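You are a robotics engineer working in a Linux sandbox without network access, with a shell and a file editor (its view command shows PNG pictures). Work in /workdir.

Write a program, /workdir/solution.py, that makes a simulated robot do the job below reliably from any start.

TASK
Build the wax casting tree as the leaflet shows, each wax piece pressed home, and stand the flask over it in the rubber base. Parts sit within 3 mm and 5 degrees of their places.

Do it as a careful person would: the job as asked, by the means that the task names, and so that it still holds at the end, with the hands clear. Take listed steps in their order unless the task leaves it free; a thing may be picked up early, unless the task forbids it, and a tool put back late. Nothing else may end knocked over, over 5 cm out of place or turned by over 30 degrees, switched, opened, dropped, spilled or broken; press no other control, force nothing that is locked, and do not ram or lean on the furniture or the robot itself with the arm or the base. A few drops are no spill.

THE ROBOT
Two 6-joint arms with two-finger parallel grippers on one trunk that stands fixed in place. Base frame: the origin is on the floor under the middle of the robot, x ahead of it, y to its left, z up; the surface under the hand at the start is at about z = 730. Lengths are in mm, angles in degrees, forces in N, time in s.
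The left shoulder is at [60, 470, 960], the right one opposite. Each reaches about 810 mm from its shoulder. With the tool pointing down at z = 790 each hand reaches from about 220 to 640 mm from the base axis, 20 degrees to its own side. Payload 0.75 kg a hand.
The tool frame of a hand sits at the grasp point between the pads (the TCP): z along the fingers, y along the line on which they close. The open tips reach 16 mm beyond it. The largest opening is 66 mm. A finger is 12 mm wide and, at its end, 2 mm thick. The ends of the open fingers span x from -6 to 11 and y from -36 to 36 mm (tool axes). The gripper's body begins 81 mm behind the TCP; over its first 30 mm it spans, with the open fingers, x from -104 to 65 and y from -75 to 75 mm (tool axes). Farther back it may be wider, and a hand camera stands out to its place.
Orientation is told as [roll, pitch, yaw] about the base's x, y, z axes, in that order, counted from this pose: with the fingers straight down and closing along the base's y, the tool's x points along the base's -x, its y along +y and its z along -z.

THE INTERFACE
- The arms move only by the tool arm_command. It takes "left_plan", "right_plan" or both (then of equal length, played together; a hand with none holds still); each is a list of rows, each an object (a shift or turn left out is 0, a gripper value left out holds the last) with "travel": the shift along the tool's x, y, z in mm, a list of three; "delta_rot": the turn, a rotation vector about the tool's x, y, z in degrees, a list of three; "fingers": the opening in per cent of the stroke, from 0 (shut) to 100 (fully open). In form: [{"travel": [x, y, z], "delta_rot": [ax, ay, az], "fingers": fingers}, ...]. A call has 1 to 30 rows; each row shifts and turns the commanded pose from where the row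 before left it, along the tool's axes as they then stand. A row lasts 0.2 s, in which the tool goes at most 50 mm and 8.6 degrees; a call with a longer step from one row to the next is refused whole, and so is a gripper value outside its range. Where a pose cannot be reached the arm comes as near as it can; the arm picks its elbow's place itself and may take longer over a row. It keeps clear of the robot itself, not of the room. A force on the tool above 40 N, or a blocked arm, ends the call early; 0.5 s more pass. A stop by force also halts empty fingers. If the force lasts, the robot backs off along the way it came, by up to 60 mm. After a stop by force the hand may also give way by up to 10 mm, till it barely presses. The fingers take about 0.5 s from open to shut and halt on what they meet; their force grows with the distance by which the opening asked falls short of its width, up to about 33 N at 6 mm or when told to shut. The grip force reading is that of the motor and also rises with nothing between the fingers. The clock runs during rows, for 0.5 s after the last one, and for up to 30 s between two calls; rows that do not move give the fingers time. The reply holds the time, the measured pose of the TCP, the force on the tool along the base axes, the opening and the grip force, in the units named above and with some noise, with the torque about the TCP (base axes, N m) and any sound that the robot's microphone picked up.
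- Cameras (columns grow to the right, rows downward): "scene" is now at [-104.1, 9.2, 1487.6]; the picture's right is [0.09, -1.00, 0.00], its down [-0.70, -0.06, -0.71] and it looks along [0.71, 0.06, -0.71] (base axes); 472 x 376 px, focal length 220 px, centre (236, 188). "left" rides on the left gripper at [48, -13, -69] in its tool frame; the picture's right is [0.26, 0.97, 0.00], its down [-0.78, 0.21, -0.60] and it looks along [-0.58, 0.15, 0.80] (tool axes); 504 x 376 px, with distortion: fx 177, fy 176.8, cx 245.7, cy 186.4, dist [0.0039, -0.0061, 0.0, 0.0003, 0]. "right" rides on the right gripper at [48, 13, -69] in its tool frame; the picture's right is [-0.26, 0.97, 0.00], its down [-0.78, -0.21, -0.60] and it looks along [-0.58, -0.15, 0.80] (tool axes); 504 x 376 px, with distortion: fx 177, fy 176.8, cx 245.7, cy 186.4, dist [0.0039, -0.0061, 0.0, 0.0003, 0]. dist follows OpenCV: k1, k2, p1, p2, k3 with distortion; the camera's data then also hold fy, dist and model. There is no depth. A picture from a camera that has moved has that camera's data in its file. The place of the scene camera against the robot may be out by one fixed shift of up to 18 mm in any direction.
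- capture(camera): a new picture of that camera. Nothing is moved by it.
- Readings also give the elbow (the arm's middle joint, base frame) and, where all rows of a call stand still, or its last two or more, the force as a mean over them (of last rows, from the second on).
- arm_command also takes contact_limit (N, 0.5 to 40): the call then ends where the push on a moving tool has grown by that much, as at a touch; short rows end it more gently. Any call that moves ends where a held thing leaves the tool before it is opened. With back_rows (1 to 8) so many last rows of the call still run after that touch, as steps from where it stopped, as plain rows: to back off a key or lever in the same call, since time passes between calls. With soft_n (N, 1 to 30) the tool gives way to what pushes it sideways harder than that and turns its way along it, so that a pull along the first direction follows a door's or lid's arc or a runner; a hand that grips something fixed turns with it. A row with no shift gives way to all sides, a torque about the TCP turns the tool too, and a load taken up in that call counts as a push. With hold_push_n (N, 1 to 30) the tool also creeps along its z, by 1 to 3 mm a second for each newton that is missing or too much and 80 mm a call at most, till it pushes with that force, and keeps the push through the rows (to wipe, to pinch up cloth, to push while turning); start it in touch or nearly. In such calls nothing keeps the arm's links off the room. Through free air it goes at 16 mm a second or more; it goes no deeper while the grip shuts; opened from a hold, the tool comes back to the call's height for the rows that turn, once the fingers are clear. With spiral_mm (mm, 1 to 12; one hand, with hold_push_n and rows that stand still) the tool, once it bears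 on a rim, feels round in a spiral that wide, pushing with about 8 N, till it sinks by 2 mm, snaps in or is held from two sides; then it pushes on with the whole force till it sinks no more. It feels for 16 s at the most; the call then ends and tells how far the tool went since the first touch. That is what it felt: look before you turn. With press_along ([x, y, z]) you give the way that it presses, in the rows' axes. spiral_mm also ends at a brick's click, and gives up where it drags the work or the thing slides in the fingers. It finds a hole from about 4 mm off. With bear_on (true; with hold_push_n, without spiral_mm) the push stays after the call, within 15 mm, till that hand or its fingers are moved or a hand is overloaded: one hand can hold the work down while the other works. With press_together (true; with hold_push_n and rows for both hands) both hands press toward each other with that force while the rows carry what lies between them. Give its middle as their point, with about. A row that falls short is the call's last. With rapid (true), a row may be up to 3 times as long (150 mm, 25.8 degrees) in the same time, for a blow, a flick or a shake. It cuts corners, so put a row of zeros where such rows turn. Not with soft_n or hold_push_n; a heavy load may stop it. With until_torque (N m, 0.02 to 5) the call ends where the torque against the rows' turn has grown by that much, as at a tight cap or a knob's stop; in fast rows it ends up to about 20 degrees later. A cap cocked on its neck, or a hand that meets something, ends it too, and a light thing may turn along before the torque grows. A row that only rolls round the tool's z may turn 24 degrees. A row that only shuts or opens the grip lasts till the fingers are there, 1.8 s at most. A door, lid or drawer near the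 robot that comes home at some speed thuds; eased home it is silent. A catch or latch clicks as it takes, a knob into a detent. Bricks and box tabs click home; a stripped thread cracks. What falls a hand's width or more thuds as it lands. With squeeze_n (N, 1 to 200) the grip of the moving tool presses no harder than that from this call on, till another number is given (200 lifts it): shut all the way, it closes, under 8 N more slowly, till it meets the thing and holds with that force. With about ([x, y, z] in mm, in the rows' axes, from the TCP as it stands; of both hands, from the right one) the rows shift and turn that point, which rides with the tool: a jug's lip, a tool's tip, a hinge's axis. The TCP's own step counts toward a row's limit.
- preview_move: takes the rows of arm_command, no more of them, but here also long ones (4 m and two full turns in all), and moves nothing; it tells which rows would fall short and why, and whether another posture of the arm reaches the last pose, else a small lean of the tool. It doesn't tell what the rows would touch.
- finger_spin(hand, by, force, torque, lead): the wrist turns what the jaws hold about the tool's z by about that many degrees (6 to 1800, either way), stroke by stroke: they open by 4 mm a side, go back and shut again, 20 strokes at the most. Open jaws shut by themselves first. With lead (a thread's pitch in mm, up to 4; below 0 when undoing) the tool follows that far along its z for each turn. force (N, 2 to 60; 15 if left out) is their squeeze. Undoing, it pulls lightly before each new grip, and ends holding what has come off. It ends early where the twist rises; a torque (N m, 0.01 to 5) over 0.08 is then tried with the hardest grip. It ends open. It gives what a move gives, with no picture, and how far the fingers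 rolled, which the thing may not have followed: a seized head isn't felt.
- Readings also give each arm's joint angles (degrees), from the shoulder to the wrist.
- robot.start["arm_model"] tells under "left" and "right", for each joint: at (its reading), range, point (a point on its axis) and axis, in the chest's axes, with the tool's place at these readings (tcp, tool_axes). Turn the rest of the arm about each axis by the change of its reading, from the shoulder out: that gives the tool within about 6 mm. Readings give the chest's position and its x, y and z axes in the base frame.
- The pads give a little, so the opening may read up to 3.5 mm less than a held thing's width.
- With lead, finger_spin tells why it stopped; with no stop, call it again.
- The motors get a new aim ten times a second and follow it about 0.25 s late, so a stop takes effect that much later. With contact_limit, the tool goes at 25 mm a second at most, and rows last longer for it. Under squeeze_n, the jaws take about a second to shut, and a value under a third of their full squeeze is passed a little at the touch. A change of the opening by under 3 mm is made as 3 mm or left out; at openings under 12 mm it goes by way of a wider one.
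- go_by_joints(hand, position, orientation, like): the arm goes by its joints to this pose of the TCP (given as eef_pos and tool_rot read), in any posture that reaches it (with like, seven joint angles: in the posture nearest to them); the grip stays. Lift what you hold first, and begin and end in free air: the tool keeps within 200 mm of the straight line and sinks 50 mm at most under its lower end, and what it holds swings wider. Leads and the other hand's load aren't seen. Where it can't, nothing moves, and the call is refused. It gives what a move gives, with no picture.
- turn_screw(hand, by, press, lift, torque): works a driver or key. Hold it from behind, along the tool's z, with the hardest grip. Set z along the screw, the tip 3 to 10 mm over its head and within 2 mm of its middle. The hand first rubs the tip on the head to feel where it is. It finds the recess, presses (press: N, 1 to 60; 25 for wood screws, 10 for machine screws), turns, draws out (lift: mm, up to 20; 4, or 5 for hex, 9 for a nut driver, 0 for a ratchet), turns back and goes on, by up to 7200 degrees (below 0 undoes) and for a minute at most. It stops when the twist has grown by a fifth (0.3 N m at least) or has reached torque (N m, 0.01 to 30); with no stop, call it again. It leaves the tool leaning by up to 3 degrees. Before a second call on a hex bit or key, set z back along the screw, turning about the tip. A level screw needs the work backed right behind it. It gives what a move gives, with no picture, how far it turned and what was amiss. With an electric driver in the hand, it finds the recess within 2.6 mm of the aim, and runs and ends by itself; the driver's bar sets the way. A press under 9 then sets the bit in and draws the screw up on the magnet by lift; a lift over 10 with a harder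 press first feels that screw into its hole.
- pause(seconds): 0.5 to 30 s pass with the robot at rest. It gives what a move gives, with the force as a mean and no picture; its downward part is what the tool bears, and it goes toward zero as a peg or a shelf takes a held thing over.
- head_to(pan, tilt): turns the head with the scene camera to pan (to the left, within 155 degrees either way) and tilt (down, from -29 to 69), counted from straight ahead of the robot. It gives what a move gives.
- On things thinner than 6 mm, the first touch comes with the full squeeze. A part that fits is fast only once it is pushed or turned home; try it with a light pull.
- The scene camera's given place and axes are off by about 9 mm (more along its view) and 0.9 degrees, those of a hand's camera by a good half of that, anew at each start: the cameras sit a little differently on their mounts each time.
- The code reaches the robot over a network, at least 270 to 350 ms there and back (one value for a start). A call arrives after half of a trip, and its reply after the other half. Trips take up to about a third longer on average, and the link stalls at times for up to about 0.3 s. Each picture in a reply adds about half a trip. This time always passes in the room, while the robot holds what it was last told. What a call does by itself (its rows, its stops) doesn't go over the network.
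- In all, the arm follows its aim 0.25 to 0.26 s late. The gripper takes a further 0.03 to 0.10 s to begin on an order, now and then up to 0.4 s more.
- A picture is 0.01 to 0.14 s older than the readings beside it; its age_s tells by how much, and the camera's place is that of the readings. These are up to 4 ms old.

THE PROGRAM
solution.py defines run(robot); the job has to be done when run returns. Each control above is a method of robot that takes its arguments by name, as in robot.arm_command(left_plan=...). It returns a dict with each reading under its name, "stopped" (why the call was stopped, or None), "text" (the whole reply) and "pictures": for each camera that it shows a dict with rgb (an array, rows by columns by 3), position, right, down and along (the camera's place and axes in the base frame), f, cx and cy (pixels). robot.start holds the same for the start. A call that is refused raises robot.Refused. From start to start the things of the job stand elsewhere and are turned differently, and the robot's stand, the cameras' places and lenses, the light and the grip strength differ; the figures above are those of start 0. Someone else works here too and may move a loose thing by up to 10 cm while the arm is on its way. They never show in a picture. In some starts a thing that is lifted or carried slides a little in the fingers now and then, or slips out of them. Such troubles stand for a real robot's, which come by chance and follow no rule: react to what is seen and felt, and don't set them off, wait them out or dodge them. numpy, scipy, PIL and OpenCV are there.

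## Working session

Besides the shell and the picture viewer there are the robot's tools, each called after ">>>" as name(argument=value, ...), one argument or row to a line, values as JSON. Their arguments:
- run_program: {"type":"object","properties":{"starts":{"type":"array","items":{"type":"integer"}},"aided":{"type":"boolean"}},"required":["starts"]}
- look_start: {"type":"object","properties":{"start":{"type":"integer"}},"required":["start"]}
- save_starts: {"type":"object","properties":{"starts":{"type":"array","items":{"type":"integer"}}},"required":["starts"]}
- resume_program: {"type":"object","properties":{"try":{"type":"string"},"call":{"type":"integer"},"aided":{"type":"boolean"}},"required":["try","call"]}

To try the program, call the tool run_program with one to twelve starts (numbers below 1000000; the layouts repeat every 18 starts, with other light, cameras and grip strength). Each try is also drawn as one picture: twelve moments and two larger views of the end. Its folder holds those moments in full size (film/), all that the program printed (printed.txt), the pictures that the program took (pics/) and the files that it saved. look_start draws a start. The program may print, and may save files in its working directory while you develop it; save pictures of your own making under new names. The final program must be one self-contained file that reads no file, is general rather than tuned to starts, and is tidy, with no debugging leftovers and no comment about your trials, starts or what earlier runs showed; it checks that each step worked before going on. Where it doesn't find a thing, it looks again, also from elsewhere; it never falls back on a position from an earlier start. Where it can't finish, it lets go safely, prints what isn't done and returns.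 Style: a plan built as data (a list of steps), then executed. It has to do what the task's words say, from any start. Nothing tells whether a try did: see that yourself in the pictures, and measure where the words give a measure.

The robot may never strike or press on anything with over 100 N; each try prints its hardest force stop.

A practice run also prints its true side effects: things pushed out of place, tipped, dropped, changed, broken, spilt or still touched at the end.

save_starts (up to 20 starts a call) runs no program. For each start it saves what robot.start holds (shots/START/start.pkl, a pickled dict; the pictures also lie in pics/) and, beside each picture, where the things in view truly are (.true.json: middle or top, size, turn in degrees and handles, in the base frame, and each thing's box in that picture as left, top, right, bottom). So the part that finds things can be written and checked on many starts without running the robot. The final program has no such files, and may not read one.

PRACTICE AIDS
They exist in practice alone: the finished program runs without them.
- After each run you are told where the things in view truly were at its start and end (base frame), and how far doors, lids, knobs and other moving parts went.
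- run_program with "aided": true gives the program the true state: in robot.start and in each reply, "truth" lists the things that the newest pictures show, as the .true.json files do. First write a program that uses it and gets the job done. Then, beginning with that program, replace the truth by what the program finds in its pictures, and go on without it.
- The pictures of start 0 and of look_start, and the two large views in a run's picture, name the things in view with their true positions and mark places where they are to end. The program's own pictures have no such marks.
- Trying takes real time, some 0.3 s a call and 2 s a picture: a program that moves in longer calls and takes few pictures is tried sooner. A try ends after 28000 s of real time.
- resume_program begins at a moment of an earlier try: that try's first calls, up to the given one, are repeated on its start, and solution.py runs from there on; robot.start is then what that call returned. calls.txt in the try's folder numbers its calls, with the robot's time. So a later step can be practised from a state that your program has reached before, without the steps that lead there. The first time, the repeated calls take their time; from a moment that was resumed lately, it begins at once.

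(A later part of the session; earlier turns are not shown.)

```bash
cd /workdir && cat src/d_vision.py src/e_arm.py
```

```text
# -------------------------------------------------------------------------------------- vision

def first_hits(bodies, poses, eye, rays):
    """Distance, material and normal of the first surface along each ray."""
    distance, material, normal = np.full(len(rays), 1e9), np.full(len(rays), ROOM), np.zeros_like(rays)
    for body, T in zip(bodies, poses):
        offset, radius = carry(T, body.shape.middle) - eye, body.shape.radius
        near = np.flatnonzero(offset @ offset - (rays @ offset) ** 2 < radius ** 2)
        if len(near):
            far, stuff, facing = body.shape.cast(carry(inverse(T), eye), rays[near] @ T[:3, :3])
            closer = far < distance[near]
            i = near[closer]
            distance[i], material[i], normal[i] = far[closer], stuff[closer], facing[closer] @ T[:3, :3].T
    return distance, material, normal


class Outline:
    """The visible edge points of one body, in its own frame, with the change of look across each."""

    def __init__(self, body, points, normals, contrast):
        self.body, self.points, self.normals, self.contrast = body, points, normals, contrast


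class View:
    """A picture, taken by a camera whose pose is a frame of the belief."""

    def __init__(self, picture, camera):
        self.camera, self.rgb = camera, picture["rgb"]
        self.focal = np.array([picture["f"], picture.get("fy", picture["f"])])
        self.centre = np.array([picture["cx"], picture["cy"]])
        self.distortion = np.array(picture.get("dist", np.zeros(5)), float)
        self.size = np.array(self.rgb.shape[1::-1])
        self.colour = cv2.GaussianBlur(self.rgb.astype(np.float32), (0, 0), 0.6)
        r, g, b = np.log(self.colour + 8).transpose(2, 0, 1)
        self.looks = {0: np.dstack([r - g, g - b, (r + g) * 0.175])}
        self.noise = max(1.5, np.median(np.linalg.norm(self.colour[:, 2:] - self.colour[:, :-2], axis=2)) / 2)

    def pixels(self, points):
        """Projects points given in the camera's frame."""
        x, y = np.moveaxis(points[..., :2] / np.maximum(points[..., 2:], 1e-3), -1, 0)
        k1, k2, p1, p2, k3 = self.distortion
        r = np.minimum(x * x + y * y, 4)
        g = 1 + r * (k1 + r * (k2 + r * k3))
        bent = [x * g + 2 * p1 * x * y + p2 * (r + 2 * x * x), y * g + 2 * p2 * x * y + p1 * (r + 2 * y * y)]
        return np.stack(bent, -1) * self.focal + self.centre

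    def project(self, points):
        return self.pixels(carry(inverse(self.camera.world()), points))

    def rays(self, pixels):
        plain = (np.reshape(pixels, (-1, 1, 2)) - self.centre) / self.focal
        plain = cv2.undistortPoints(plain, np.eye(3), self.distortion)[:, 0]
        return unit(np.c_[plain, np.ones(len(plain))]) @ self.camera.world()[:3, :3].T

    def inside(self, pixels, margin=4):
        return ((pixels >= margin) & (pixels < self.size - margin)).all(-1)

    def look(self, blur):
        if blur not in self.looks:
            self.looks[blur] = cv2.GaussianBlur(self.looks[0], (0, 0), blur)
        return self.looks[blur]

    @staticmethod
    def at(image, pixels):
        """The image's values at an array of pixels of any shape."""
        count, depth = pixels.size // 2, image.shape[2:]
        rows = np.zeros((count // 500 + 1, 500, 2), np.float32)
        rows.reshape(-1, 2)[:count] = pixels.reshape(-1, 2)
        values = cv2.remap(image, rows, None, cv2.INTER_LINEAR, borderMode=cv2.BORDER_REPLICATE)
        return values.reshape(-1, *depth)[:count].reshape(*pixels.shape[:-1], *depth)

    def outlines(self, wanted, scene, x=None):
        camera = self.camera.world(x)
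        eye, poses, found = camera[:3, 3], [body.world(x) for body in scene], []
        for body in wanted:
            T = body.world(x)
            step = 1.5 if body.shape.radius < 50 else 3.5
            points, normals, inner = body.shape.outline(carry(inverse(T), eye), step / self.focal[0])
            seen = carry(inverse(camera) @ T, points)
            keep = (seen[:, 2] > 15) & self.inside(self.pixels(seen))
            found.append((points[keep], normals[keep], inner[keep], T))
        sight = np.vstack([carry(T, points) - eye for points, _, _, T in found])
        side = np.vstack([normals @ T[:3, :3].T for _, normals, _, T in found]) / self.focal[0]
        inner = np.concatenate([item[2] for item in found])
        far, rays = np.linalg.norm(sight, axis=1), unit(sight)
        hits = first_hits(scene, poses, eye, unit(np.vstack([rays, rays - side, rays + 1.5 * side])))
        distance, material, normal = (a.reshape(3, len(rays), *a.shape[1:]) for a in hits)
        crease = np.isin(inner, (WOOD, BOARD, RUBBER)) & ((normal[1] * normal[2]).sum(1) < 0.5)
        visible = (distance[0] > far - 0.3) & (material[1] == inner) & ((material[2] != inner) | crease)
        visible &= (distance[2] > far * 0.95 - 3) & (material[2] != ROBOT) & ~np.isin(inner, (ROBOT, SHADE))
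        visible &= (inner != HOLE) | ((normal[1] * rays).sum(1) < -0.45)
        contrast = LOOKS[inner] - LOOKS[material[2]]
        contrast[np.linalg.norm(contrast, axis=1) < 0.22] = 0
        cuts = np.cumsum([len(item[0]) for item in found])[:-1]
        return [Outline(body, points[ok], normals[ok], change[ok]) for body, (points, normals, _, _), ok, change
                in zip(wanted, found, np.split(visible, cuts), np.split(contrast, cuts)) if ok.sum() >= 8]

    def linearize(self, outline, T):
        """Pixels, outward directions and pixel shifts per twist of an outline at pose T in the camera."""
        seen = carry(T, outline.points)
        pixels = self.pixels(seen)
        slopes = np.stack([self.pixels(seen + 0.01 * axis) - pixels for axis in T[:3, :3].T], -1) / 0.01
        along = np.cross(outline.normals, unit(seen) @ T[:3, :3])
        across = unit(np.einsum("nij,nj->ni", slopes, along))[:, ::-1] * [1, -1]
        across *= np.sign(np.einsum("ni,nij,nj->n", across, slopes, outline.normals))[:, None]
        return pixels, across, np.concatenate([slopes, np.cross(outline.points[:, None], slopes)], -1)

    def agreement(self, pixels, across, contrast, blur):
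        """How well the picture changes across edge points as their materials lead one to expect."""
        image, step = self.look(blur), across * max(1.3, 1.2 * blur)
        change = self.at(image, pixels - step) - self.at(image, pixels + step)
        return (change * contrast).sum(-1) / np.maximum((contrast ** 2).sum(-1), 0.05) ** 0.75

    def edges(self, pixels, across, contrast, reach):
        """The distance from each point to the nearest fitting edge, and that edge's worth."""
        steps = np.arange(-np.ceil(reach) - 1, np.ceil(reach) + 1.1, 0.5)
        line, along = pixels[:, None] + across[:, None] * steps[:, None], across[:, None, ::-1] * [0.7, -0.7]
        profile = sum(self.at(self.colour, line + k * along) for k in (-1, 0, 1)) / 3
        slope = np.linalg.norm(profile[:, 2:] - profile[:, :-2], axis=2)
        before, peak, after = slope[:, :-2], slope[:, 1:-1], slope[:, 2:]
        fitting = np.clip(self.agreement(line[:, 2:-2], across[:, None], contrast[:, None], 0) / 0.2, 0, 1)
        fitting[~contrast.any(1)] = 0.5
        worth = fitting * np.clip(peak / self.noise / 3 - 0.2, 0, 1) * (peak >= before) * (peak > after)
        rank = worth * np.sqrt(peak) * np.exp(-0.5 * (steps[2:-2] / reach) ** 2)
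        best = np.arange(len(pixels)), rank.argmax(1)
        bend = np.minimum(before - 2 * peak + after, -1e-6)[best]
        return steps[2:-2][best[1]] + np.clip(0.25 * (before - after)[best] / bend, -0.5, 0.5), worth[best]

    def scan(self, frame, bodies, scene, poses):
        """How well the picture shows the bodies, for each of several poses of the frame they stand on."""
        outlines = self.outlines(bodies, scene)
        local = [inverse(frame.world()) @ outline.body.world() for outline in outlines]
        points = np.vstack([carry(T, outline.points) for outline, T in zip(outlines, local)])
        normals = np.vstack([outline.normals @ T[:3, :3].T for outline, T in zip(outlines, local)])
        contrast, scores = np.vstack([outline.contrast for outline in outlines]), []
        points, normals, contrast = points[::2], normals[::2], contrast[::2]
        for batch in np.array_split(poses, len(poses) // 1000 + 1):
            pixels, beside = (self.project(p @ batch[:, :3, :3].transpose(0, 2, 1) + batch[:, None, :3, 3])
                              for p in (points, points + normals))
            fitting = self.agreement(pixels, unit(beside - pixels), contrast, 1)
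            scores.append((np.clip(fitting * 2.5, -0.3, 1) * self.inside(pixels, 0)).mean(1))
        return np.concatenate(scores)

    def search(self, outlines, gains, rng):
        """A coarse search among the likely states for the one that puts the outlines on edges."""
        rows = []
        for outline, gain in zip(outlines, gains):
            pixels, across, shifts = self.linearize(outline, inverse(self.camera.world()) @ outline.body.world())
            usable = np.flatnonzero(outline.contrast.any(1))
            pick = usable[::1 + len(usable) // int(4 * np.sqrt(len(usable)) + 1)]
            rows.append((pixels[pick], across[pick], outline.contrast[pick], shifts[pick] @ gain))
        pixels, across, contrast, shifts = map(np.concatenate, zip(*rows))
        if len(pixels) < 8:
            return np.zeros(shifts.shape[2])
        flat = shifts.reshape(-1, shifts.shape[2])
        power, axes = np.linalg.eigh(flat.T @ flat / len(pixels))
        size, axes = np.sqrt(power[power > 0.1]), axes[:, power > 0.1]
        if size.max(initial=0) < 1:
            return np.zeros(shifts.shape[2])
        shifts = (flat @ axes).T.astype(np.float32)
        states = rng.standard_normal((1500, len(size))) * 1.3
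        for blur in [b for b in (6, 4, 4, 3, 2, 2) if b < size.max()] + [1, 1, 0, 0]:
            states[0] = 0
            moved = pixels + (states @ shifts).reshape(len(states), -1, 2)
            score = (np.clip(self.agreement(moved, across, contrast, blur) * 2.5, -0.3, 1) * self.inside(moved, 0))
            best = states[np.argsort((states ** 2).sum(1) - score.mean(1) * 150)[:25]]
            jitter = rng.standard_normal((500, len(size))) * np.minimum(0.6, max(blur, 0.7) * 0.6 / size)
            states = np.vstack([best[:1], best, best[rng.integers(25, size=500)] + jitter * rng.random((500, 1))])
        return axes @ best[0]

    def fit(self, wanted, scene, rng, needed=()):
        """Updates the belief from this picture; nothing changes unless the needed bodies are found."""
        belief = self.camera.belief
        count = len(belief.P)
        for body in wanted:
            body.support = body.samples = 0
        outlines = self.outlines(wanted, scene)
        if not outlines:
            return not needed
        root, own = belief.root(), self.camera.jacobian()
        gains = {body: adjoint(inverse(body.world())) @ (body.jacobian() - own) @ root for body in wanted}
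        state = self.search(outlines, [gains[o.body] for o in outlines], rng)
        slack = {body: np.zeros(7) for body in wanted}
        for round_, reach in enumerate((3.5, 3, 2.5, 2, 1.5, 1.5, 1.5)):
            x = root @ state
            if round_ in (0, 3):
                outlines = self.outlines(wanted, scene, x)
            camera, terms = inverse(self.camera.world(x)), []
            H, g = np.eye(count), -state
            for outline in outlines:
                body = outline.body
                term = self.evidence(outline, camera @ body.world(x), slack[body], reach)
                if round_ < 3 or body.support > 0.25:
                    terms.append((body, *term))
            for body, A, b, floor in terms:
                ease = A[:6] @ np.linalg.inv(A + np.linalg.inv(floor))
                H += gains[body].T @ (A[:6, :6] - ease @ A[:, :6]) @ gains[body]
                g = g + gains[body].T @ (b[:6] - ease @ b)
            step = np.linalg.solve(H, g)
            state = state + step
            for body, A, b, floor in terms:
                slack[body] = np.linalg.solve(A + np.linalg.inv(floor), b - A[:, :6] @ gains[body] @ step)
        self.surprise = state @ state
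        if any(body.support < 0.4 for body in needed):
            return False
        belief.correct(root @ state, root @ np.linalg.solve(H, root.T))
        return True

    def evidence(self, outline, T, slack, reach):
        """Normal equations for a body's twist and for a swelling of its outline, with their noise floor.

        The slimmer an outline is, the less it tells of movements along the line of sight.
        """
        body = outline.body
        pixels, across, shifts = self.linearize(outline, T)
        J = np.c_[np.einsum("ni,nij->nj", across, shifts), outline.contrast.any(1)]
        expected = J @ slack
        error, worth = self.edges(pixels + across * expected[:, None], across, outline.contrast, reach)
        weight = worth / (1 + (error / (0.6 * reach)) ** 2) ** 2
        body.samples = outline.contrast.any(1).sum()
        body.support = (worth * (np.abs(error) < 1))[outline.contrast.any(1)].sum() / max(body.samples, 1)
        weight *= min(1, np.sqrt(100 / len(weight))) / 0.6 ** 2
        centre = outline.points.mean(0)
        sight = carry(T, centre) @ T[:3, :3]
        depth = adjoint(shift(*centre)) @ block_diag(sight[:, None], skew(unit(sight)))
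        floor = np.diag(np.r_[spread(np.linalg.norm(sight) * 6e-4, 0.15 if body.shape.radius < 50 else 0.03), 0.2] ** 2)
        floor[:6, :6] += depth @ depth.T / (np.linalg.eigvalsh(np.cov(pixels.T))[0] + 4) ** 2
        return J.T @ (J * weight[:, None]), J.T @ (weight * (error + expected)), floor


# ---------------------------------------------------------------------------------------- arms

JOINTS = [0, 1, 3, 4, 5, 6]
TOOL_DOWN = np.diag([-1.0, 1.0, -1.0])
FULL_GAP = 66.0
STOPS = np.array([180, 69.5, 180, 180, 180, 180])


def picture_pose(picture):
    axes = np.c_[picture["right"], picture["down"], picture["along"]]
    return pose(Rotation.from_matrix(axes).as_matrix(), picture["position"])


def within_limits(q):
    return ((q > [-100, -60, 21, -150, 12, -168]) & (q < [100, 67, 150, 150, 120, 168])).all(-1)


class Kinematics:
    """A six-joint arm with a spherical wrist, as the robot's own model describes it."""

    def __init__(self, model, chest):
        self.at, self.range = np.array(model["at"])[JOINTS], np.array(model["range"])[JOINTS]
        self.points, self.axes = np.array(model["point"])[JOINTS] + chest, unit(np.array(model["axis"])[JOINTS])
        self.tool = pose(Rotation.from_matrix(np.array(model["tool_axes"]).T).as_matrix(), model["tcp"] + chest)
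        self.tool, self.points, self.axes = self.chain(np.zeros(6))
        self.at = np.zeros(6)
        self.shoulder, elbow, wrist = self.points[[1, 2, 4]]
        self.upper, self.fore = elbow - self.shoulder, wrist - elbow
        self.wrist = carry(inverse(self.tool), wrist)
        self.signs = np.sign([self.axes[0, 2], self.axes[3] @ self.fore, self.axes[5] @ self.fore])
< truncated lines 261-282 >
... b + far * far - a * a) / (2 * b * far), -1, 1))
        shoulder = np.arctan2(self.upper[2], self.upper[0]) - upper
        pitch = np.arctan2(self.fore[2], self.fore[0]) - fore
        forearm = Rotation.from_euler("ZY", np.c_[azimuth, pitch])
        wrist = forearm.inv() * Rotation.from_matrix(poses[:, :3, :3] @ self.tool[:3, :3].T)
        roll, bend, spin_ = wrist.as_euler("ZYZ").T
        q = np.c_[azimuth * self.signs[0], shoulder, pitch - shoulder,
                  roll * self.signs[1], bend, spin_ * self.signs[2]] / DEG
        q[far > a + b - 1] = np.nan
        return q

    def polish(self, q, T, rounds=2):
        """Newton steps that bring joint angles onto a tool pose."""
        for _ in range(rounds):
            now, points, axes = self.chain(q)
            J = np.vstack([np.cross(axes, now[:3, 3] - points).T, 200 * axes.T])
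            error = np.r_[T[:3, 3] - now[:3, 3], 200 * Rotation.from_matrix(T[:3, :3] @ now[:3, :3].T).as_rotvec()]
            q = q + J.T @ np.linalg.solve(J @ J.T + 25 * np.eye(6), error) / DEG
        return q


class Joints:
    """The end of an arm's chain: the joint readings, their offsets and their flex under gravity."""

    def __init__(self, belief, kinematics):
        self.belief, self.kinematics = belief, kinematics
        self.q, self.errors = np.zeros(6), np.zeros(10)
        self.slot = belief.add(self, np.r_[np.full(6, 1.3), np.full(4, 0.5)] * DEG)
        self.cache = None, None

    def absorb(self, x):
        self.errors = self.errors + x / DEG

    def effects(self, q):
        """The change of each joint angle for each error."""
        upper, fore = np.sin(q[1] * DEG), np.sin((q[1] + q[2]) * DEG)
        ahead, (roll, bend) = np.cos((q[1] + q[2]) * DEG), q[3:5] * DEG
        hand = fore * np.cos(bend) + ahead * np.sin(bend) * np.cos(roll)
        loads = [(0.6 * upper + 0.4 * fore + 0.1 * hand), 0.8 * fore + 0.2 * hand,
                 -fore * np.sin(bend) * np.sin(roll), fore * np.cos(bend) * np.cos(roll) + ahead * np.sin(bend)]
        return np.c_[np.eye(6), np.eye(6)[:, 1:5] * loads]

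    def offset(self, q):
        return self.effects(q) @ self.errors

    def chain(self, x=None):
        q = self.q + self.effects(self.q) @ (self.errors if x is None else self.errors + x[self.slot] / DEG)
        if not np.array_equal(q, self.cache[0]):
            self.cache = q, self.kinematics.chain(q)
        return self.cache[1]

    def world(self, x=None):
        return self.chain(x)[0]

    def jacobian(self):
        _, points, axes = self.chain()
        J = np.zeros((6, len(self.belief.P)))
        J[:, self.slot] = np.vstack([np.cross(points, axes).T, axes.T]) @ self.effects(self.q)
        return J


# Each joint is a spring (N m a degree) between its aim and its angle. Within a band of lag (degrees)
# friction holds it and it only creeps (time constant in s); the readings show a share of that friction.
STIFFNESS = np.array([3.5, 3.75, 7.3, 1.1, 2.4, 0.9])
BAND = np.array([[-0.125, -1.5, -0.39, -0.19, -0.2, -0.18], [0.125, 0.89, 0.31, 0.19, 0.2, 0.18]])
CREEP = np.array([10, 50, 10, 12, 12, 12])
FRICTION_SHOWN = 0.57
NUDGES = np.array(list(itertools.product(range(-3, 4), repeat=3)))
WANDER = spread(0.5, 0.15)
FINGERS = [finger(side) for side in (-1, 1)]
FINGER_COVERS = [finger(side, grow=0.9) for side in (-1, 1)]
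HOUSING = Shape((ROBOT, [box((-27, 27), (-76, 76), (-128, -81)), box((-104, -20), (-23, 23), (-155, -88)),
                         post(0, 0, -235, -128, 32, sides=8)]))
LINK = Shape((ROBOT, [post(0, 0, -20, 320, 32, sides=8)]))


def finger_balls(shape):
    """Balls (x, y, z, radius) that trace the surface of a finger."""
    balls = []
    for part in shape.parts:
        low, high = part.reshape(2, 4, 3)
        for share in np.linspace(0, 1, 10 if part[:, 2].max() > 0 else 2, endpoint=False):
            corners = low + share * (high - low)
            balls += [[*(a + b) / 2, 0] for a, b in itertools.combinations_with_replacement(corners, 2)]
    return np.unique(np.round(balls, 2), axis=0)


FINGER_BALLS = [finger_balls(shape) for shape in FINGERS]
HOUSING_BALLS = np.array([[x, y, z, 14] for x in (-14, 14) for y in range(-64, 65, 16) for z in (-94, -115)]
                         + [[x, y, z, 15] for x in (-91, -68, -40) for y in (-10, 10) for z in (-103, -124, -142)]
                         + [[0, 0, z, 36] for z in (-150, -175, -200)], float)


class Arm:
    """One arm with its gripper and camera."""

    def __init__(self, world, name):
        self.world, self.name, self.belief = world, name, world.belief
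        start, belief = world.robot.start, world.belief
        self.kinematics = Kinematics(start["arm_model"][name], np.array(start["chest position"]))
        self.joints = Joints(belief, self.kinematics)
        self.tool = Frame(belief, self.joints, np.eye(4), WANDER)
        self.fingers = [Body(belief, "finger", shape, self.tool, np.eye(4)) for shape in FINGERS]
        self.covers = [Body(belief, "finger", shape, self.tool, np.eye(4)) for shape in FINGER_COVERS]
        self.links = [Body(belief, "link", LINK, None, np.eye(4)) for _ in range(2)]
        self.housing = Body(belief, "housing", HOUSING, self.tool, np.eye(4))
        self.parts = self.covers + [self.housing] + self.links
        self.move, self.weight, self.droop = None, 0, np.zeros(6)
        self.read(start)
        self.mount = inverse(self.kinematics.forward(self.q)) @ picture_pose(start["pictures"][name])
        self.camera = Frame(belief, self.tool, self.mount, spread((3, 3, 8), 0.5))
        self.command = self.q.copy()
        View(start["pictures"][name], self.camera).fit(self.fingers, self.fingers, world.rng)

    @property
    def q(self):
        return self.joints.q

    @property
    def held(self):
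        return self.move and self.move.body

    def read(self, reply):
        R = Rotation.from_euler("xyz", reply[self.name + "_tool_rot"], degrees=True).as_matrix() @ TOOL_DOWN
        angles = np.array(reply[self.name + "_joint angles"])[JOINTS]
        self.moved_to(self.kinematics.polish(angles, pose(R, reply[self.name + "_eef_pos"])))
        self.gap = reply[self.name + "_finger_gap"]
        self.force = np.array(reply.get(self.name + "_mean force", reply[self.name + "_force"]))
        _, points, axes = self.joints.chain()
        torques = np.cross(axes, points[4] - points) @ self.force / 1000 + axes @ reply[self.name + "_torque"]
        self.lag = -(torques / STIFFNESS + self.droop) / FRICTION_SHOWN
        for side, plain, cover in zip((-1, 1), self.fingers, self.covers):
            plain.T = cover.T = shift(y=side * self.gap / 2)

    def moved_to(self, q):
        """Takes new joint readings; what was learnt of the local error fades with the distance."""
        kept, slot, P = np.exp(-np.linalg.norm(q - self.q) / 60), self.tool.slot, self.belief.P
        P[slot, :] *= kept
        P[:, slot] *= kept
        self.tool.loosen(WANDER * np.sqrt(1 - kept ** 2))
        self.tool.T, self.joints.q = twist(kept * untwist(self.tool.T)), q
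        _, points, axes = self.joints.chain()
        for link, a, b in zip(self.links, points[[1, 2]], points[[2, 4]]):
            link.T = pose(np.c_[np.cross(axes[1], unit(b - a)), axes[1], unit(b - a)], a)

    def view(self):
        picture = self.world.ask("capture", camera=self.name)["pictures"][self.name]
        self.moved_to(self.kinematics.polish(self.q, picture_pose(picture) @ inverse(self.mount)))
        return View(picture, self.camera)

    def pose_at(self, q):
        return self.kinematics.forward(q + self.joints.offset(q)) @ self.tool.T

    def angles_for(self, poses):
        """The joint readings at which the tool truly stands at these poses; NaN where it cannot."""
        q = self.kinematics.solve(poses @ inverse(self.tool.T)) - self.joints.offset(self.q)
        q[~within_limits(q)] = np.nan
        return q

    def exact(self, T):
        q = self.kinematics.solve(T @ inverse(self.tool.T))[0]
        if np.isnan(q).any():
            raise Trouble(f"the {self.name} arm cannot reach")
        q = self.kinematics.polish(q, T @ inverse(self.tool.T))
        return q - self.joints.offset(q - self.joints.offset(q))

    def balls(self, q, gap, load):
        """Points and radii that cover the arm and the points of its load."""
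        T, points, _ = self.kinematics.chain(q + self.joints.offset(q))
        x, y, z = self.camera.T[:3, 3]
        local = np.vstack([FINGER_BALLS[0] - [0, gap / 2, 0, 0], FINGER_BALLS[1] + [0, gap / 2, 0, 0], HOUSING_BALLS,
                           [[self.mount[0, 3] + 6, self.mount[1, 3], self.mount[2, 3] - 7, 15], [x, y, z, 4]],
                           np.c_[load, np.zeros(len(load))]])
        links = np.vstack([np.linspace(points[4], points[2], 8), np.linspace(points[2], points[1], 8)[1:5]])
        return (np.vstack([carry(T @ self.tool.T, local[:, :3]), links]),
                np.r_[local[:, 3], np.full(len(links), 38)])

    def droop_at(self, q):
        """How far ahead each joint has to be aimed to bear the weight of the held thing."""
        if not self.weight:
            return np.zeros(6)
        T, points, axes = self.kinematics.chain(q)
        levers = np.cross(axes, carry(T @ self.held.T, self.held.shape.middle) - points)[:, 2]
        return self.weight * levers / 1000 / STIFFNESS

    def send(self, commands, gap=None):
        """Plays joint commands, a row for each; tells whether all of them ran."""
        rows, last = [], self.kinematics.forward(self.command + self.droop)
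        for command in commands:
            self.droop = self.droop_at(command)
            goal = self.kinematics.forward(command + self.droop)
            step = untwist(inverse(last) @ goal)
            count = int(max(np.linalg.norm(step[:3]) / 49, np.linalg.norm(step[3:]) / DEG / 8.4)) + 1
            for left in range(count, 0, -1):
                step = untwist(inverse(last) @ goal) / left
                step[:3] = step[:3].round(1)
                rows.append({"travel": step[:3].tolist(), "delta_rot": (step[3:] / DEG).tolist()})
                last = last @ twist(step)
        if gap is not None:
            rows[0]["fingers"] = float(np.clip(100 * gap / FULL_GAP, 0, 100))
        self.command = np.array(commands[-1])
        return self.play(rows, last)

    def play(self, rows, goal):
        for first in range(0, len(rows), 30):
            reply = self.world.ask("arm_command", **{self.name + "_plan": rows[first:first + 30]})
            if reply["stopped"] or "out of reach" in reply["text"]:
                self.command = self.q - self.droop
                return False
        self.command = self.kinematics.polish(self.command + self.droop, goal) - self.droop
        return True

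    def follow(self, path, gap=None, relax=True):
        """Moves along a joint path, aiming ahead of each joint by as much as its friction needs."""
        aims, lag = [], np.clip(self.command - self.q, *BAND)
        for before, q in zip([self.q, *path], path):
            lag = np.clip(lag + (q - before) * 20, *BAND)
            aims.append(q + lag)
        done = self.send(aims + [aims[-1]] + [path[-1] if relax else aims[-1]] * 3, gap)
        self.trim()
        return done

    def trim(self):
        """In free air the force readings tell where the joints are really aimed."""
        if (np.abs(self.lag - np.clip(self.lag, *BAND)) < 0.4).all():
            self.command += 0.4 * (self.q + self.lag - self.command)

    def levers(self, point):
        """The shift of a point of the hand for one degree of each joint."""
        _, points, axes = self.joints.chain()
        return np.cross(axes, point - points).T * DEG

    def per_mm(self, q):
        """The turn of each joint that shifts the tool by one mm along each axis."""
        T, points, axes = self.kinematics.chain(q)
        return np.linalg.inv(np.vstack([np.cross(axes, T[:3, 3] - points).T * DEG, axes.T]))[:, :3]

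    def nudge(self, point, error, weights):
        """Shifts the aim so that slip and creep will carry a point of the hand by `error`.

        The aim is not turned, as the robot follows small turns only coarsely.
        """
        T, per_mm = self.joints.world(), self.per_mm(self.q)
        lag, best = (self.lag + self.command - self.q) / 2, np.zeros(3)
        band = np.minimum(BAND[0], lag), np.maximum(BAND[1], lag)
        for size in (3, 1, 0.3, 0.1):
            shifts = best + size * NUDGES
            lags = lag + shifts @ per_mm.T
            moves = lags - np.clip(lags, *band) * np.exp(-2 / CREEP)
            misses = (moves @ self.levers(point).T - error) * weights
            best = shifts[((misses ** 2).sum(1) + 0.01 * (shifts ** 2).sum(1)).argmin()]
        travel = (best @ T[:3, :3]).round(1)
        goal = self.kinematics.forward(self.command + self.droop) @ shift(*travel)
        self.play([{"travel": travel.tolist()}, {}, {}], goal)

    def press(self, goal, point, force, sway=0):
        """Aims at a pose such that a point of the hand bears straight down, wiggling by sway (mm) to free it."""
        goal = self.exact(goal)
        torques = self.levers(point).T @ (-force * EZ) / DEG / 1000
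        aim = goal + torques / STIFFNESS + np.clip((goal - self.q) * 5, *BAND)
        wiggle = np.vstack([circle(0.5 * sway, 5), circle(sway, 5)[1:]]) if sway else np.zeros((1, 2))
        aims = [aim + self.per_mm(aim)[:, :2] @ side for side in wiggle]
        self.send([np.minimum(q, STOPS) for q in [(self.command + aim) / 2, *aims, aim, aim]])

    def slacken(self):
        self.send(list(np.linspace(self.command, self.q, 4)[1:]) + [self.q] * 2)

    def grip(self, gap, rest=3):
        self.send([self.command] * rest, gap)

    def glide(self, a, b, speed=30):
        """A joint path from a to b that starts and ends gently; speed is in mm a row."""
        step = untwist(inverse(self.kinematics.forward(a)) @ self.kinematics.forward(b))
        length = max(np.linalg.norm(step[:3]), 5.5 * np.linalg.norm(step[3:]) / DEG, 4.5 * np.abs(b - a).max())
        share = np.linspace(0, 1, int(1.3 * length / speed) + 3)[1:]
        return list(a + np.outer(share - 0.6 * np.sin(2 * np.pi * share) / (2 * np.pi), b - a))

    def slide(self, goal, step=5, relax=True):
        """Moves the tool along a straight line; step is in mm a row."""
        start = self.tool.world()
        way = untwist(inverse(start) @ goal)
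        count = int(max(np.linalg.norm(way[:3]), 2 * np.linalg.norm(way[3:]) / DEG) / step) + 1
        if not self.follow([self.exact(between(start, goal, (i + 1) / count)) for i in range(count)], relax=relax):
            raise Trouble(f"the {self.name} arm was stopped")


def lean(azimuth, tilt, roll=0):
    """The tool pointing down, tilted towards an azimuth with its camera beneath, then rolled."""
    return spin(azimuth) @ spin(-tilt, EY) @ pose(TOOL_DOWN) @ spin(roll)
```

```bash
cd /workdir && cat src/f_world.py src/g_motion.py src/h_search.py
```

```text
# --------------------------------------------------------------------------------------- world

class Lost(Trouble):
    """A thing is not where it was believed to be."""

    def __init__(self, body):
        super().__init__(f"the {body.name} is not where it was")
        self.body = body


class World:
    """The robot and what it knows of the things on the table."""

    def __init__(self, robot):
        self.robot, self.belief, self.rng = robot, Belief(), np.random.default_rng(0)
        self.left, self.right = self.arms = [Arm(self, name) for name in ("left", "right")]
        self.board = self.body("board", None, np.eye(4), spread(1, 1))
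        self.base = self.body("base", self.board, np.eye(4), spread((0.6, 0.6, 0.1), (0.1, 0.1, 0.4)))
        self.stock = {name: [self.body(name, self.board, shift(x, y, RACK_TOP - PEG), spread(0.2, (0.5, 0.5, 0.3)))
                             for x, y in holes] for name, holes in RACKS.items()}
        self.stock |= {name: [self.body(name, self.board, np.eye(4), spread(1, 1))] for name in LOOSE}
        self.red, self.green, self.flask = (self.stock[name][0] for name in LOOSE)
        self.things, self.fixtures, self.sounds = [], [self.body("platform", None, np.eye(4))], []
        self.head = self.builder = None

    def body(self, name, parent, T, sigma=None):
        return Body(self.belief, name, SHAPES[name], parent, T, sigma)

    def ask(self, control, **arguments):
        """Calls the robot and takes in the readings and sounds of its reply."""
        try:
            reply = getattr(self.robot, control)(**arguments)
        except self.robot.Refused as reason:
            raise Trouble(f"{control} was refused: {reason}") from None
        if reply.get("heard"):
            self.sounds.append(reply["heard"])
        for arm in self.arms:
            if arm.name + "_eef_pos" in reply:
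                arm.read(reply)
        return reply

    def other(self, arm):
        return self.right if arm is self.left else self.left

    def scene(self, eye=None):
        parts = [part for arm in self.arms for part in arm.parts if arm is not eye or part not in arm.links]
        return self.things + self.fixtures + parts

    def fit(self, view, eye=None, needed=()):
        """Fits all known things to a picture, and counts how often a thing was missed in its place."""
        found = view.fit(self.things, self.scene(eye), self.rng, needed)
        for body in self.things:
            if found and body.samples > 60 and not 0.15 < body.support < 0.3:
                body.misses = body.misses + 1 if body.support < 0.2 else 0
        return found
# -------------------------------------------------------------------------------------- motion

PARKED = np.array([0, 0, 105, 0, 62, 0.0])
HOVER = 25.0


class Room:
    """The free space of an arm, at one opening and with its load, among all that stands still."""

    def __init__(self, world, arm, gap, spare=(), alone=False):
        bodies = [body for body in world.things + world.fixtures if body not in spare and body is not arm.held]
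        solids, other = [(body.shape, body.world(), 0) for body in bodies], world.other(arm)
        descent, parts = (other.move.seat.rise, other.parts + [other.held]) if other.held else (0, other.parts)
        for drop in () if alone else np.linspace(0, descent, int(descent / 35 + 1.9)):
            solids += [(body.shape, shift(z=-drop) @ body.world(), 6) for body in parts]
        self.solids = [(shape, inverse(T), margin) for shape, T, margin in solids]
        self.bounds = np.array([[*carry(T, shape.middle), shape.radius + margin] for shape, T, margin in solids])
        self.arm, self.gap, self.rng = arm, gap, world.rng
        carried = arm.held and arm.held not in spare
        self.load = carry(arm.held.T, arm.held.shape.probes) if carried else np.zeros((0, 3))

    def at(self, q, within=15):
        """The arm's clearance in a posture."""
        if np.isnan(q).any():
            return -np.inf
        points, radii = self.arm.balls(q, self.gap, self.load)
        near = (cdist(self.bounds[:, :3], points) - radii).min(1) < self.bounds[:, 3] + within
        return min((shape.clearance(carry(T, points), radii + margin, within)
                    for shape, T, margin in itertools.compress(self.solids, near)), default=within)

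    def route(self, start, goal, patience):
        """The corners of a free joint path, or None. Two trees grow from its ends: upwards, then by chance."""
        ends = [(q, self.at(q) - 0.5) for q in (start, goal)]

        def free(a, b):
            need = 14 if attempt < 24 else 8
            return all(self.at(q) > min(need, *(room + need / 12 * np.abs(q - end).max() for end, room in ends))
                       for q in self.rng.permutation(np.linspace(a, b, int(np.abs(b - a).max() / 1.2) + 2)))

        trees = [[start]], [[goal]]
        for attempt in range(patience if ends[1][1] > -1 else 0):
            mine, theirs = trees[attempt % 2], trees[1 - attempt % 2]
            if attempt:
                path = mine[-1] if attempt < 24 else mine[self.rng.integers(len(mine))]
                step = np.array([0, -3.0, 0, 0, 0, 0]) + self.rng.normal(size=6) * (attempt >= 24) * [3, 3, 4, 5, 5, 5]
                q = path[-1] + step * (1 if attempt < 24 else self.rng.uniform(0.4, 3))
                if not (within_limits(q) and free(path[-1], q)):
                    continue
                mine.append(path + [q])
            rest = theirs[-1] if attempt < 24 else min(theirs, key=lambda way: way[-1][1] + self.rng.normal(0, 8))
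            if free(mine[-1][-1], rest[-1]):
                corners = (mine[-1] + rest[::-1])[::-1 if attempt % 2 else 1]
                for i in range(len(corners) - 2, 0, -1):
                    if free(corners[i - 1], corners[i + 1]):
                        del corners[i]
                return corners
        return None


def check_hold(arm):
    if arm.held and arm.gap < arm.move.grip.width * 0.5 - 0.5:
        raise Lost(arm.held)


def is_parked(arm):
    return np.abs(arm.q - PARKED).max() < 5


def travel(world, arm, goal, gap=None, speed=35, first=True):
    """Takes an arm to a posture round all obstacles; an empty hand goes to the given opening.

    An arm that comes first has the other one parked if that is in its way.
    """
    other = world.other(arm)
    first = first and not other.held and not is_parked(other)
    for _ in range(3):
        corners = Room(world, arm, max(arm.gap, gap or 0)).route(arm.q, goal, 16 if first else 300)
        if corners:
            done = arm.follow([q for a, b in zip(corners, corners[1:]) for q in arm.glide(a, b, speed)], gap)
            check_hold(arm)
            if done:
                return
        elif first:
            first = False
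            with contextlib.suppress(Trouble):
                park(world, other)
        else:
            break
    raise Trouble(f"the {arm.name} arm finds no free way")


def park(world, arm, first=False):
    if not is_parked(arm):
        travel(world, arm, PARKED, speed=45, first=first)


def clear_hands(world):
    for arm in world.arms:
        park(world, arm, first=True)


def vantages(world, arm, points, eyes, floor):
    """Postures, turned by chance, that put the camera at the eyes with the points in view beside the hand."""
    rng, count, (x, y, _) = world.rng, len(eyes), (points.mean(0) - eyes).T
    angles = np.c_[np.arctan2(y, x) / DEG + rng.uniform(-55, 55, count), -rng.uniform(-5, 70, count), rng.normal(0, 10, count)]
    poses = np.tile(np.eye(4), (count, 1, 1))
    poses[:, :3, :3] = Rotation.from_euler("ZYX", angles, degrees=True).as_matrix() @ TOOL_DOWN
    poses[:, :3, 3] = eyes - poses[:, :3, :3] @ arm.camera.T[:3, 3]
    postures = arm.angles_for(poses)
    rays = unit(points - eyes[:, None]) @ poses[:, :3, :3]
    seen = rays @ arm.camera.T[:3, :3]
    good = (np.abs(seen[..., :2]) < seen[..., 2:] * [1.1, 0.85]).all((1, 2)) & ~np.isnan(postures[:, 0])
    good = np.flatnonzero(good & (np.minimum(poses[:, 2, 3], eyes[:, 2]) > floor))
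    hand = arm.covers + [arm.housing]
    for margin in (0.12 * EX, -0.12 * EX, 0.12 * EY, -0.12 * EY):
        sights = unit(rays[good] + margin).reshape(-1, 3)
        hits = first_hits(hand, [part.T for part in hand], arm.camera.T[:3, 3], sights)[1]
        good = good[(hits == ROOM).reshape(len(good), len(points)).all(1)]
    return postures[good], eyes[good]


def watch(world, arm, points, distances, cost, floor=0, ignored=()):
    """Takes an arm to the best place from which its camera has a clear view; tells if there is one.

    The cost is a function of the camera's positions, and floor is the least height of the hand.
    """
    rng, count = world.rng, 3000
    away = Rotation.from_euler("ZY", rng.uniform((-180, -75), (180, -5), (count, 2)), degrees=True).apply(EX)
    eyes = points.mean(0) + away * rng.uniform(*distances, (count, 1))
    scene = [body for body in world.scene() if body not in arm.parts and body not in ignored]
    poses = [body.world() for body in scene]
    for point in points:
        eyes = eyes[first_hits(scene, poses, point, unit(eyes - point))[0] > np.linalg.norm(eyes - point, axis=1)]
    if not len(eyes):
        return False
    eyes = eyes[np.argsort(cost(eyes))[(rng.random(15000) ** 2 * len(eyes)).astype(int)]]
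    postures, eyes = vantages(world, arm, points, eyes, max(floor, world.board.position[2] + 25))
    postures = postures[np.argsort(cost(eyes) + 0.001 * np.abs(postures - arm.q).max(1))]
    room = Room(world, arm, arm.gap)
    free = (postures[i] for i in np.unique((np.linspace(0, 1, 700, endpoint=False) ** 2 * len(postures)).astype(int))
            if len(postures) and room.at(postures[i]) > 12)
    for posture in itertools.islice(free, 3):
        try:
            travel(world, arm, posture)
            return True
        except Trouble:
            continue
    return False


# -------------------------------------------------------------------------------------- search

BOARD_HEIGHT = 739.0
WORK_AREA = np.array([[-235, -390], [170, 325]])


class Snapshot:
    """A picture tied to the board, with all that was known to be in it; used to find a lost thing."""

    def __init__(self, world, view, lost):
        self.view, self.camera = view, inverse(world.board.world()) @ view.camera.world()
        self.eye = self.camera[:3, 3]
        self.scene = [body for body in world.scene() if body is not lost and body.name != "link"]
        self.poses = [inverse(world.board.world()) @ body.world() for body in self.scene]
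        bare = box(range(-170, 140, 15), range(-320, 330, 15), [0])
        pixels = self.pixels(bare)
        bare = pixels[view.inside(pixels) & (self.hits(bare)[1] == BOARD)]
        self.tint = np.median(view.at(view.look(0), bare), axis=0) if len(bare) else np.zeros(3)

    def pixels(self, points):
        return self.view.pixels(carry(inverse(self.camera), points))

    def hits(self, points):
        return first_hits(self.scene, self.poses, self.eye, unit(points - self.eye))

    def stain(self, points, material):
        """How surely the picture has the colour of a wax at each point, from 0 to 1."""
        pixels, colour = self.pixels(points), LOOKS[material, :2]
        change = (self.view.at(self.view.look(0), pixels) - self.tint)[:, :2]
        return np.clip((change @ colour / (colour @ colour) - 0.3) / 0.3, 0, 1) * self.view.inside(pixels, 1)

    def spot_wax(self, shape, rejected):
        """Where the largest unexplained patch of a wax part's colour lies."""
        xs, ys = [np.arange(low, high, 2.5) for low, high in WORK_AREA.T]
        points = box(xs, ys, [0.4 * shape.radius])
        stain = self.stain(points, shape.material[0])
        marked = np.flatnonzero(stain)
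        stain[marked] *= np.isin(self.hits(points[marked])[1], (TABLE, BOARD, WOOD, RUBBER, STEEL))
        for body, T in zip(self.scene, self.poses):
            if body.shape.material[0] == shape.material[0]:
                aside = np.cross(unit(points[marked] - self.eye), carry(T, body.shape.middle) - self.eye)
                stain[marked] *= np.linalg.norm(aside, axis=1) > body.shape.radius
        for place in rejected:
            stain *= np.linalg.norm(points - place, axis=1) > 30
        density = cv2.GaussianBlur(stain.reshape(len(xs), len(ys)), (0, 0), shape.radius / 6).ravel()
        return points[density.argmax()] if density.max() > 0.04 else None

    def spot_flask(self, area, rejected):
        """The pose within an area at which the flask's pattern of holes best matches the picture."""
        holes = np.array([hole for hole in FLASK_HOLES if abs(wrap(hole[0])) < 40], float)
        places = box(*[np.arange(low, high, 3.0) for low, high in area.T], [0])
        places[(places[:, 0] < -200) | (places[:, 1] < -350), 2] = -9
        for place in rejected:
            places = places[np.linalg.norm((places - place)[:, :2], axis=1) > 15]
        facing = np.arctan2(*(self.eye - places).T[1::-1]) / DEG
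        light, scores, yaws = self.view.look(0)[..., 2].copy(), [], np.arange(-15, 15, 5)
        for yaw in yaws:
            angles = (facing[:, None] + yaw + holes[:, 0] + np.reshape([0, -15, 15], (3, 1, 1))) * DEG
            wall = np.stack([np.cos(angles), np.sin(angles), 0 * angles], -1) * FLASK_RADIUS + holes[:, 1:] * EZ
            pixels = self.pixels(places[:, None] + wall)
            hole, left, right = self.view.at(light, pixels)
            depth = np.minimum(left, right) - hole - np.abs(left - right) / 2
            scores.append((np.clip(depth, -0.03, 0.08) * self.view.inside(pixels).all(0)).mean(1))
        i, j = np.unravel_index(np.argmax(scores), np.shape(scores))
        return shift(*places[j]) @ spin(facing[j] + yaws[i]) if scores[i][j] > 0.01 else None

    def spot(self, body, rejected):
        """Roughly where the middle of a lost thing is, on the board; None if it is not to be seen."""
        if body.name != "flask":
            return self.spot_wax(body.shape, rejected)
        T = self.spot_flask(WORK_AREA, rejected)
        return None if T is None else carry(T, body.shape.middle)


def match_silhouettes(snapshots, shape, middle, rng):
    """The pose near a place at which a wax part best covers its colour in all the snapshots."""
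    cell, cells = shape.radius / 13, 48
    filling = shape.filling(0.75 * cell)
    centroid, screens = filling.mean(0), []
    for shot in snapshots:
        along = unit(middle - shot.eye)
        across = unit(np.cross(along, EZ))
        axes, far = np.array([across, np.cross(along, across), along]), np.linalg.norm(middle - shot.eye)
        points = middle + box(*[(np.arange(cells) + 0.5 - cells / 2) * cell] * 2, [0]) @ axes
        distance, material, _ = shot.hits(points)
        free = (distance > far - 15) & (material != shape.material[0]) & shot.view.inside(shot.pixels(points))
        screens.append((axes, far, ((shot.stain(points, shape.material[0]) - 0.4) * free).astype(np.float32)))

    def cover(turns, shifts):
        total = 0
        for axes, far, worth in screens:
            seen = ((axes @ turns.as_matrix()) @ (filling - centroid).T + (shifts @ axes.T)[..., None]).astype(np.float32)
            i, j = np.clip(seen[:, :2] * (far / cell) / (far + seen[:, 2:]) + cells / 2, 0, cells - 1).astype(int).swapaxes(0, 1)
            covered = np.zeros((len(shifts), cells * cells), np.float32)
            np.put_along_axis(covered, i * cells + j, 1, axis=1)
            total = total + covered @ worth
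        return total

    grid = box(*[(np.arange(cells) + 0.5 - cells / 2) * cell] * 2)
    centres = [np.maximum(worth, 1e-6) @ grid[:, :2] / np.maximum(worth, 1e-6).sum() for _, _, worth in screens]
    offset = np.linalg.lstsq(np.vstack([axes[:2] for axes, _, _ in screens]), np.concatenate(centres), rcond=0.1)[0]
    tilts = np.r_[np.zeros(200), rng.uniform(0, 60, 1000), np.arccos(rng.uniform(-1, 0.5, 1800)) / DEG]
    turns = Rotation.from_euler("ZYZ", np.c_[rng.uniform(0, 360, 3000), tilts, rng.uniform(0, 360, 3000)], degrees=True)
    shifts = np.tile(offset, (len(tilts), 1))
    scores = cover(turns, shifts)
    best = np.concatenate([group[np.argsort(-scores[group])[:12]] for group in np.split(np.arange(3000), [200, 1200])])
    for keep, size in zip((36, 24, 12, 8, 4, 3, 2, 1), (1, 0.8, 0.6, 0.5, 0.4, 0.3, 0.2, 0.2)):
        pick = np.repeat(best, 700 // len(best)).reshape(len(best), -1)
        jitter = rng.standard_normal((*pick.shape, 6)) * spread(1.3 * cell, 8) * size
        jitter[:, 0] = 0
        jitter = jitter.reshape(-1, 6)
        turns, shifts = Rotation.from_rotvec(jitter[:, 3:]) * turns[pick.ravel()], shifts[pick.ravel()] + jitter[:, :3]
        scores = cover(turns, shifts)
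        best = scores.reshape(pick.shape).argmax(1) + np.arange(len(pick)) * pick.shape[1]
        best = best[np.argsort(-scores[best])[:keep]]
    return pose(turns[best[0]].as_matrix(), middle + shifts[best[0]]) @ shift(*-centroid)


def overview(world):
    """A picture of the scene camera with both arms out of its way."""
    clear_hands(world)
    return View(world.ask("capture", camera="scene")["pictures"]["scene"], world.head)


def behold(world, arm, place, radius, distance, direction, floor):
    """Fits a picture of a place on the board, taken as nearly as may be from a given direction."""
    points = carry(world.board.world(), place + radius * np.array([EX, -EX, EY, -EY]) + 0.5 * radius * EZ)
    wanted = points.mean(0) + distance * unit(direction)
    cost = lambda eyes: np.linalg.norm(eyes - wanted, axis=1) / distance
    if not watch(world, arm, points, (0.7 * distance, 1.6 * distance), cost, floor):
        return None
    view = arm.view()
    world.fit(view, arm)
    return view


def nearest_free_arm(world, place):
    point = carry(world.board.world(), place)
    return min((arm for arm in world.arms if not arm.held), key=lambda arm: np.linalg.norm(arm.kinematics.shoulder - point))


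def safe_height(world):
    """How low a searching hand may go: above the flask, as long as its place is unknown."""
    return world.board.position[2] + (60 if world.flask in world.things else FLASK_HEIGHT + 45)


def inspect(world, body, place):
    """Looks closely at a place and enters the lost thing if it is there."""
    arm, radius, shots = nearest_free_arm(world, place), body.shape.radius, []
    toward = arm.kinematics.shoulder - carry(world.board.world(), place)
    for side in (0,) if body is world.flask else (-50, 50):
        direction = carry(spin(side), unit(toward * [1, 1, 0])) + EZ
        view = behold(world, arm, place, min(radius, 40), 70 + 2 * radius, direction, safe_height(world))
        if view:
            shots.append(Snapshot(world, view, body))
    if not shots:
        return False
    if body is world.flask:
        T, sigma = shots[-1].spot_flask(place[:2] + [[-25], [25]], []), spread((3, 3, 2), (0.7, 0.7, 4))
    else:
        T, sigma = match_silhouettes(shots, body.shape, place, world.rng), spread(2, 4)
    if T is None:
        return False
    body.reset(world.board, T, sigma, shift(*body.shape.middle))
    if not shots[-1].view.fit([body], world.scene(arm) + [body], world.rng, [body]):
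        return False
    world.things.append(body)
    body.misses = 0
    return True


def lookouts(world, body):
    """Snapshots in which to seek a lost thing: from the head, then from the hands over each quarter."""
    view = overview(world)
    world.fit(view)
    yield Snapshot(world, view, body)
    quarters = box((-110, 50), (-260, -80, 80, 240), [50])
    for place in quarters[np.argsort(cdist(quarters, [body.T[:3, 3]])[:, 0])]:
        arm = nearest_free_arm(world, place)
        view = behold(world, arm, place, 30, 230, carry(spin(world.rng.uniform(120, 240)), [1, 0, 2]), safe_height(world))
        if view:
            yield Snapshot(world, view, body)


def find(world, body):
    """Seeks a loose thing from scratch."""
    clear_hands(world)
    world.things = [thing for thing in world.things if thing is not body]
    for _ in range(2):
        rejected = []
        for shot in lookouts(world, body):
            place = shot.spot(body, rejected)
            if place is not None:
                if inspect(world, body, place):
                    return
                rejected.append(place)
    raise Trouble(f"the {body.name} is nowhere to be seen")


def find_board(world):
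    """Finds the board with the base and the racked pieces, then checks it with both hand cameras."""
    kit = [world.board, world.base] + [piece for name in RACKS for piece in world.stock[name]]
    furniture = [world.body(name, world.board, np.eye(4)) for name in ("table", "leaflet")]
    poses = np.array([shift(x, y, BOARD_HEIGHT) @ spin(yaw)
                      for x, y, yaw in box(range(340, 680, 7), range(-300, 240, 7), (-8, -4, 0, 4, 8))])
    for pan, tilt in ((0, 52), (-12, 46), (12, 58)):
        world.ask("head_to", pan=pan, tilt=tilt)
        picture = world.ask("capture", camera="scene")["pictures"]["scene"]
        world.head = Frame(world.belief, None, picture_pose(picture), spread((10, 10, 16), 0.8))
        view = overview(world)
        world.board.T = poses[len(poses) // 2]
        best = poses[view.scan(world.board, kit, kit + furniture, poses).argmax()]
        world.board.reset(None, best, spread((25, 25, 4), (0.1, 0.1, 2)))
        if view.fit(kit, kit + furniture, world.rng, [world.board]):
            break
    else:
        raise Trouble("the board is nowhere to be seen")
    world.things, world.fixtures = kit, world.fixtures + furniture
    for arm, place, direction in ((world.left, (-20, 150, 50), (-1, 0.3, 1.8)), (world.left, (-20, 80, 50), (0, 1, 1.5)),
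                                  (world.right, (-30, -60, 50), (-1, -0.6, 1.8))):
        behold(world, arm, np.array(place), 30, 260, np.array(direction), safe_height(world))


def find_loose_things(world):
    view = overview(world)
    world.fit(view)
    shot = Snapshot(world, view, None)
    for body in (world.flask, world.green, world.red):
        place = shot.spot(body, [])
        if place is None or not inspect(world, body, place):
            find(world, body)
```

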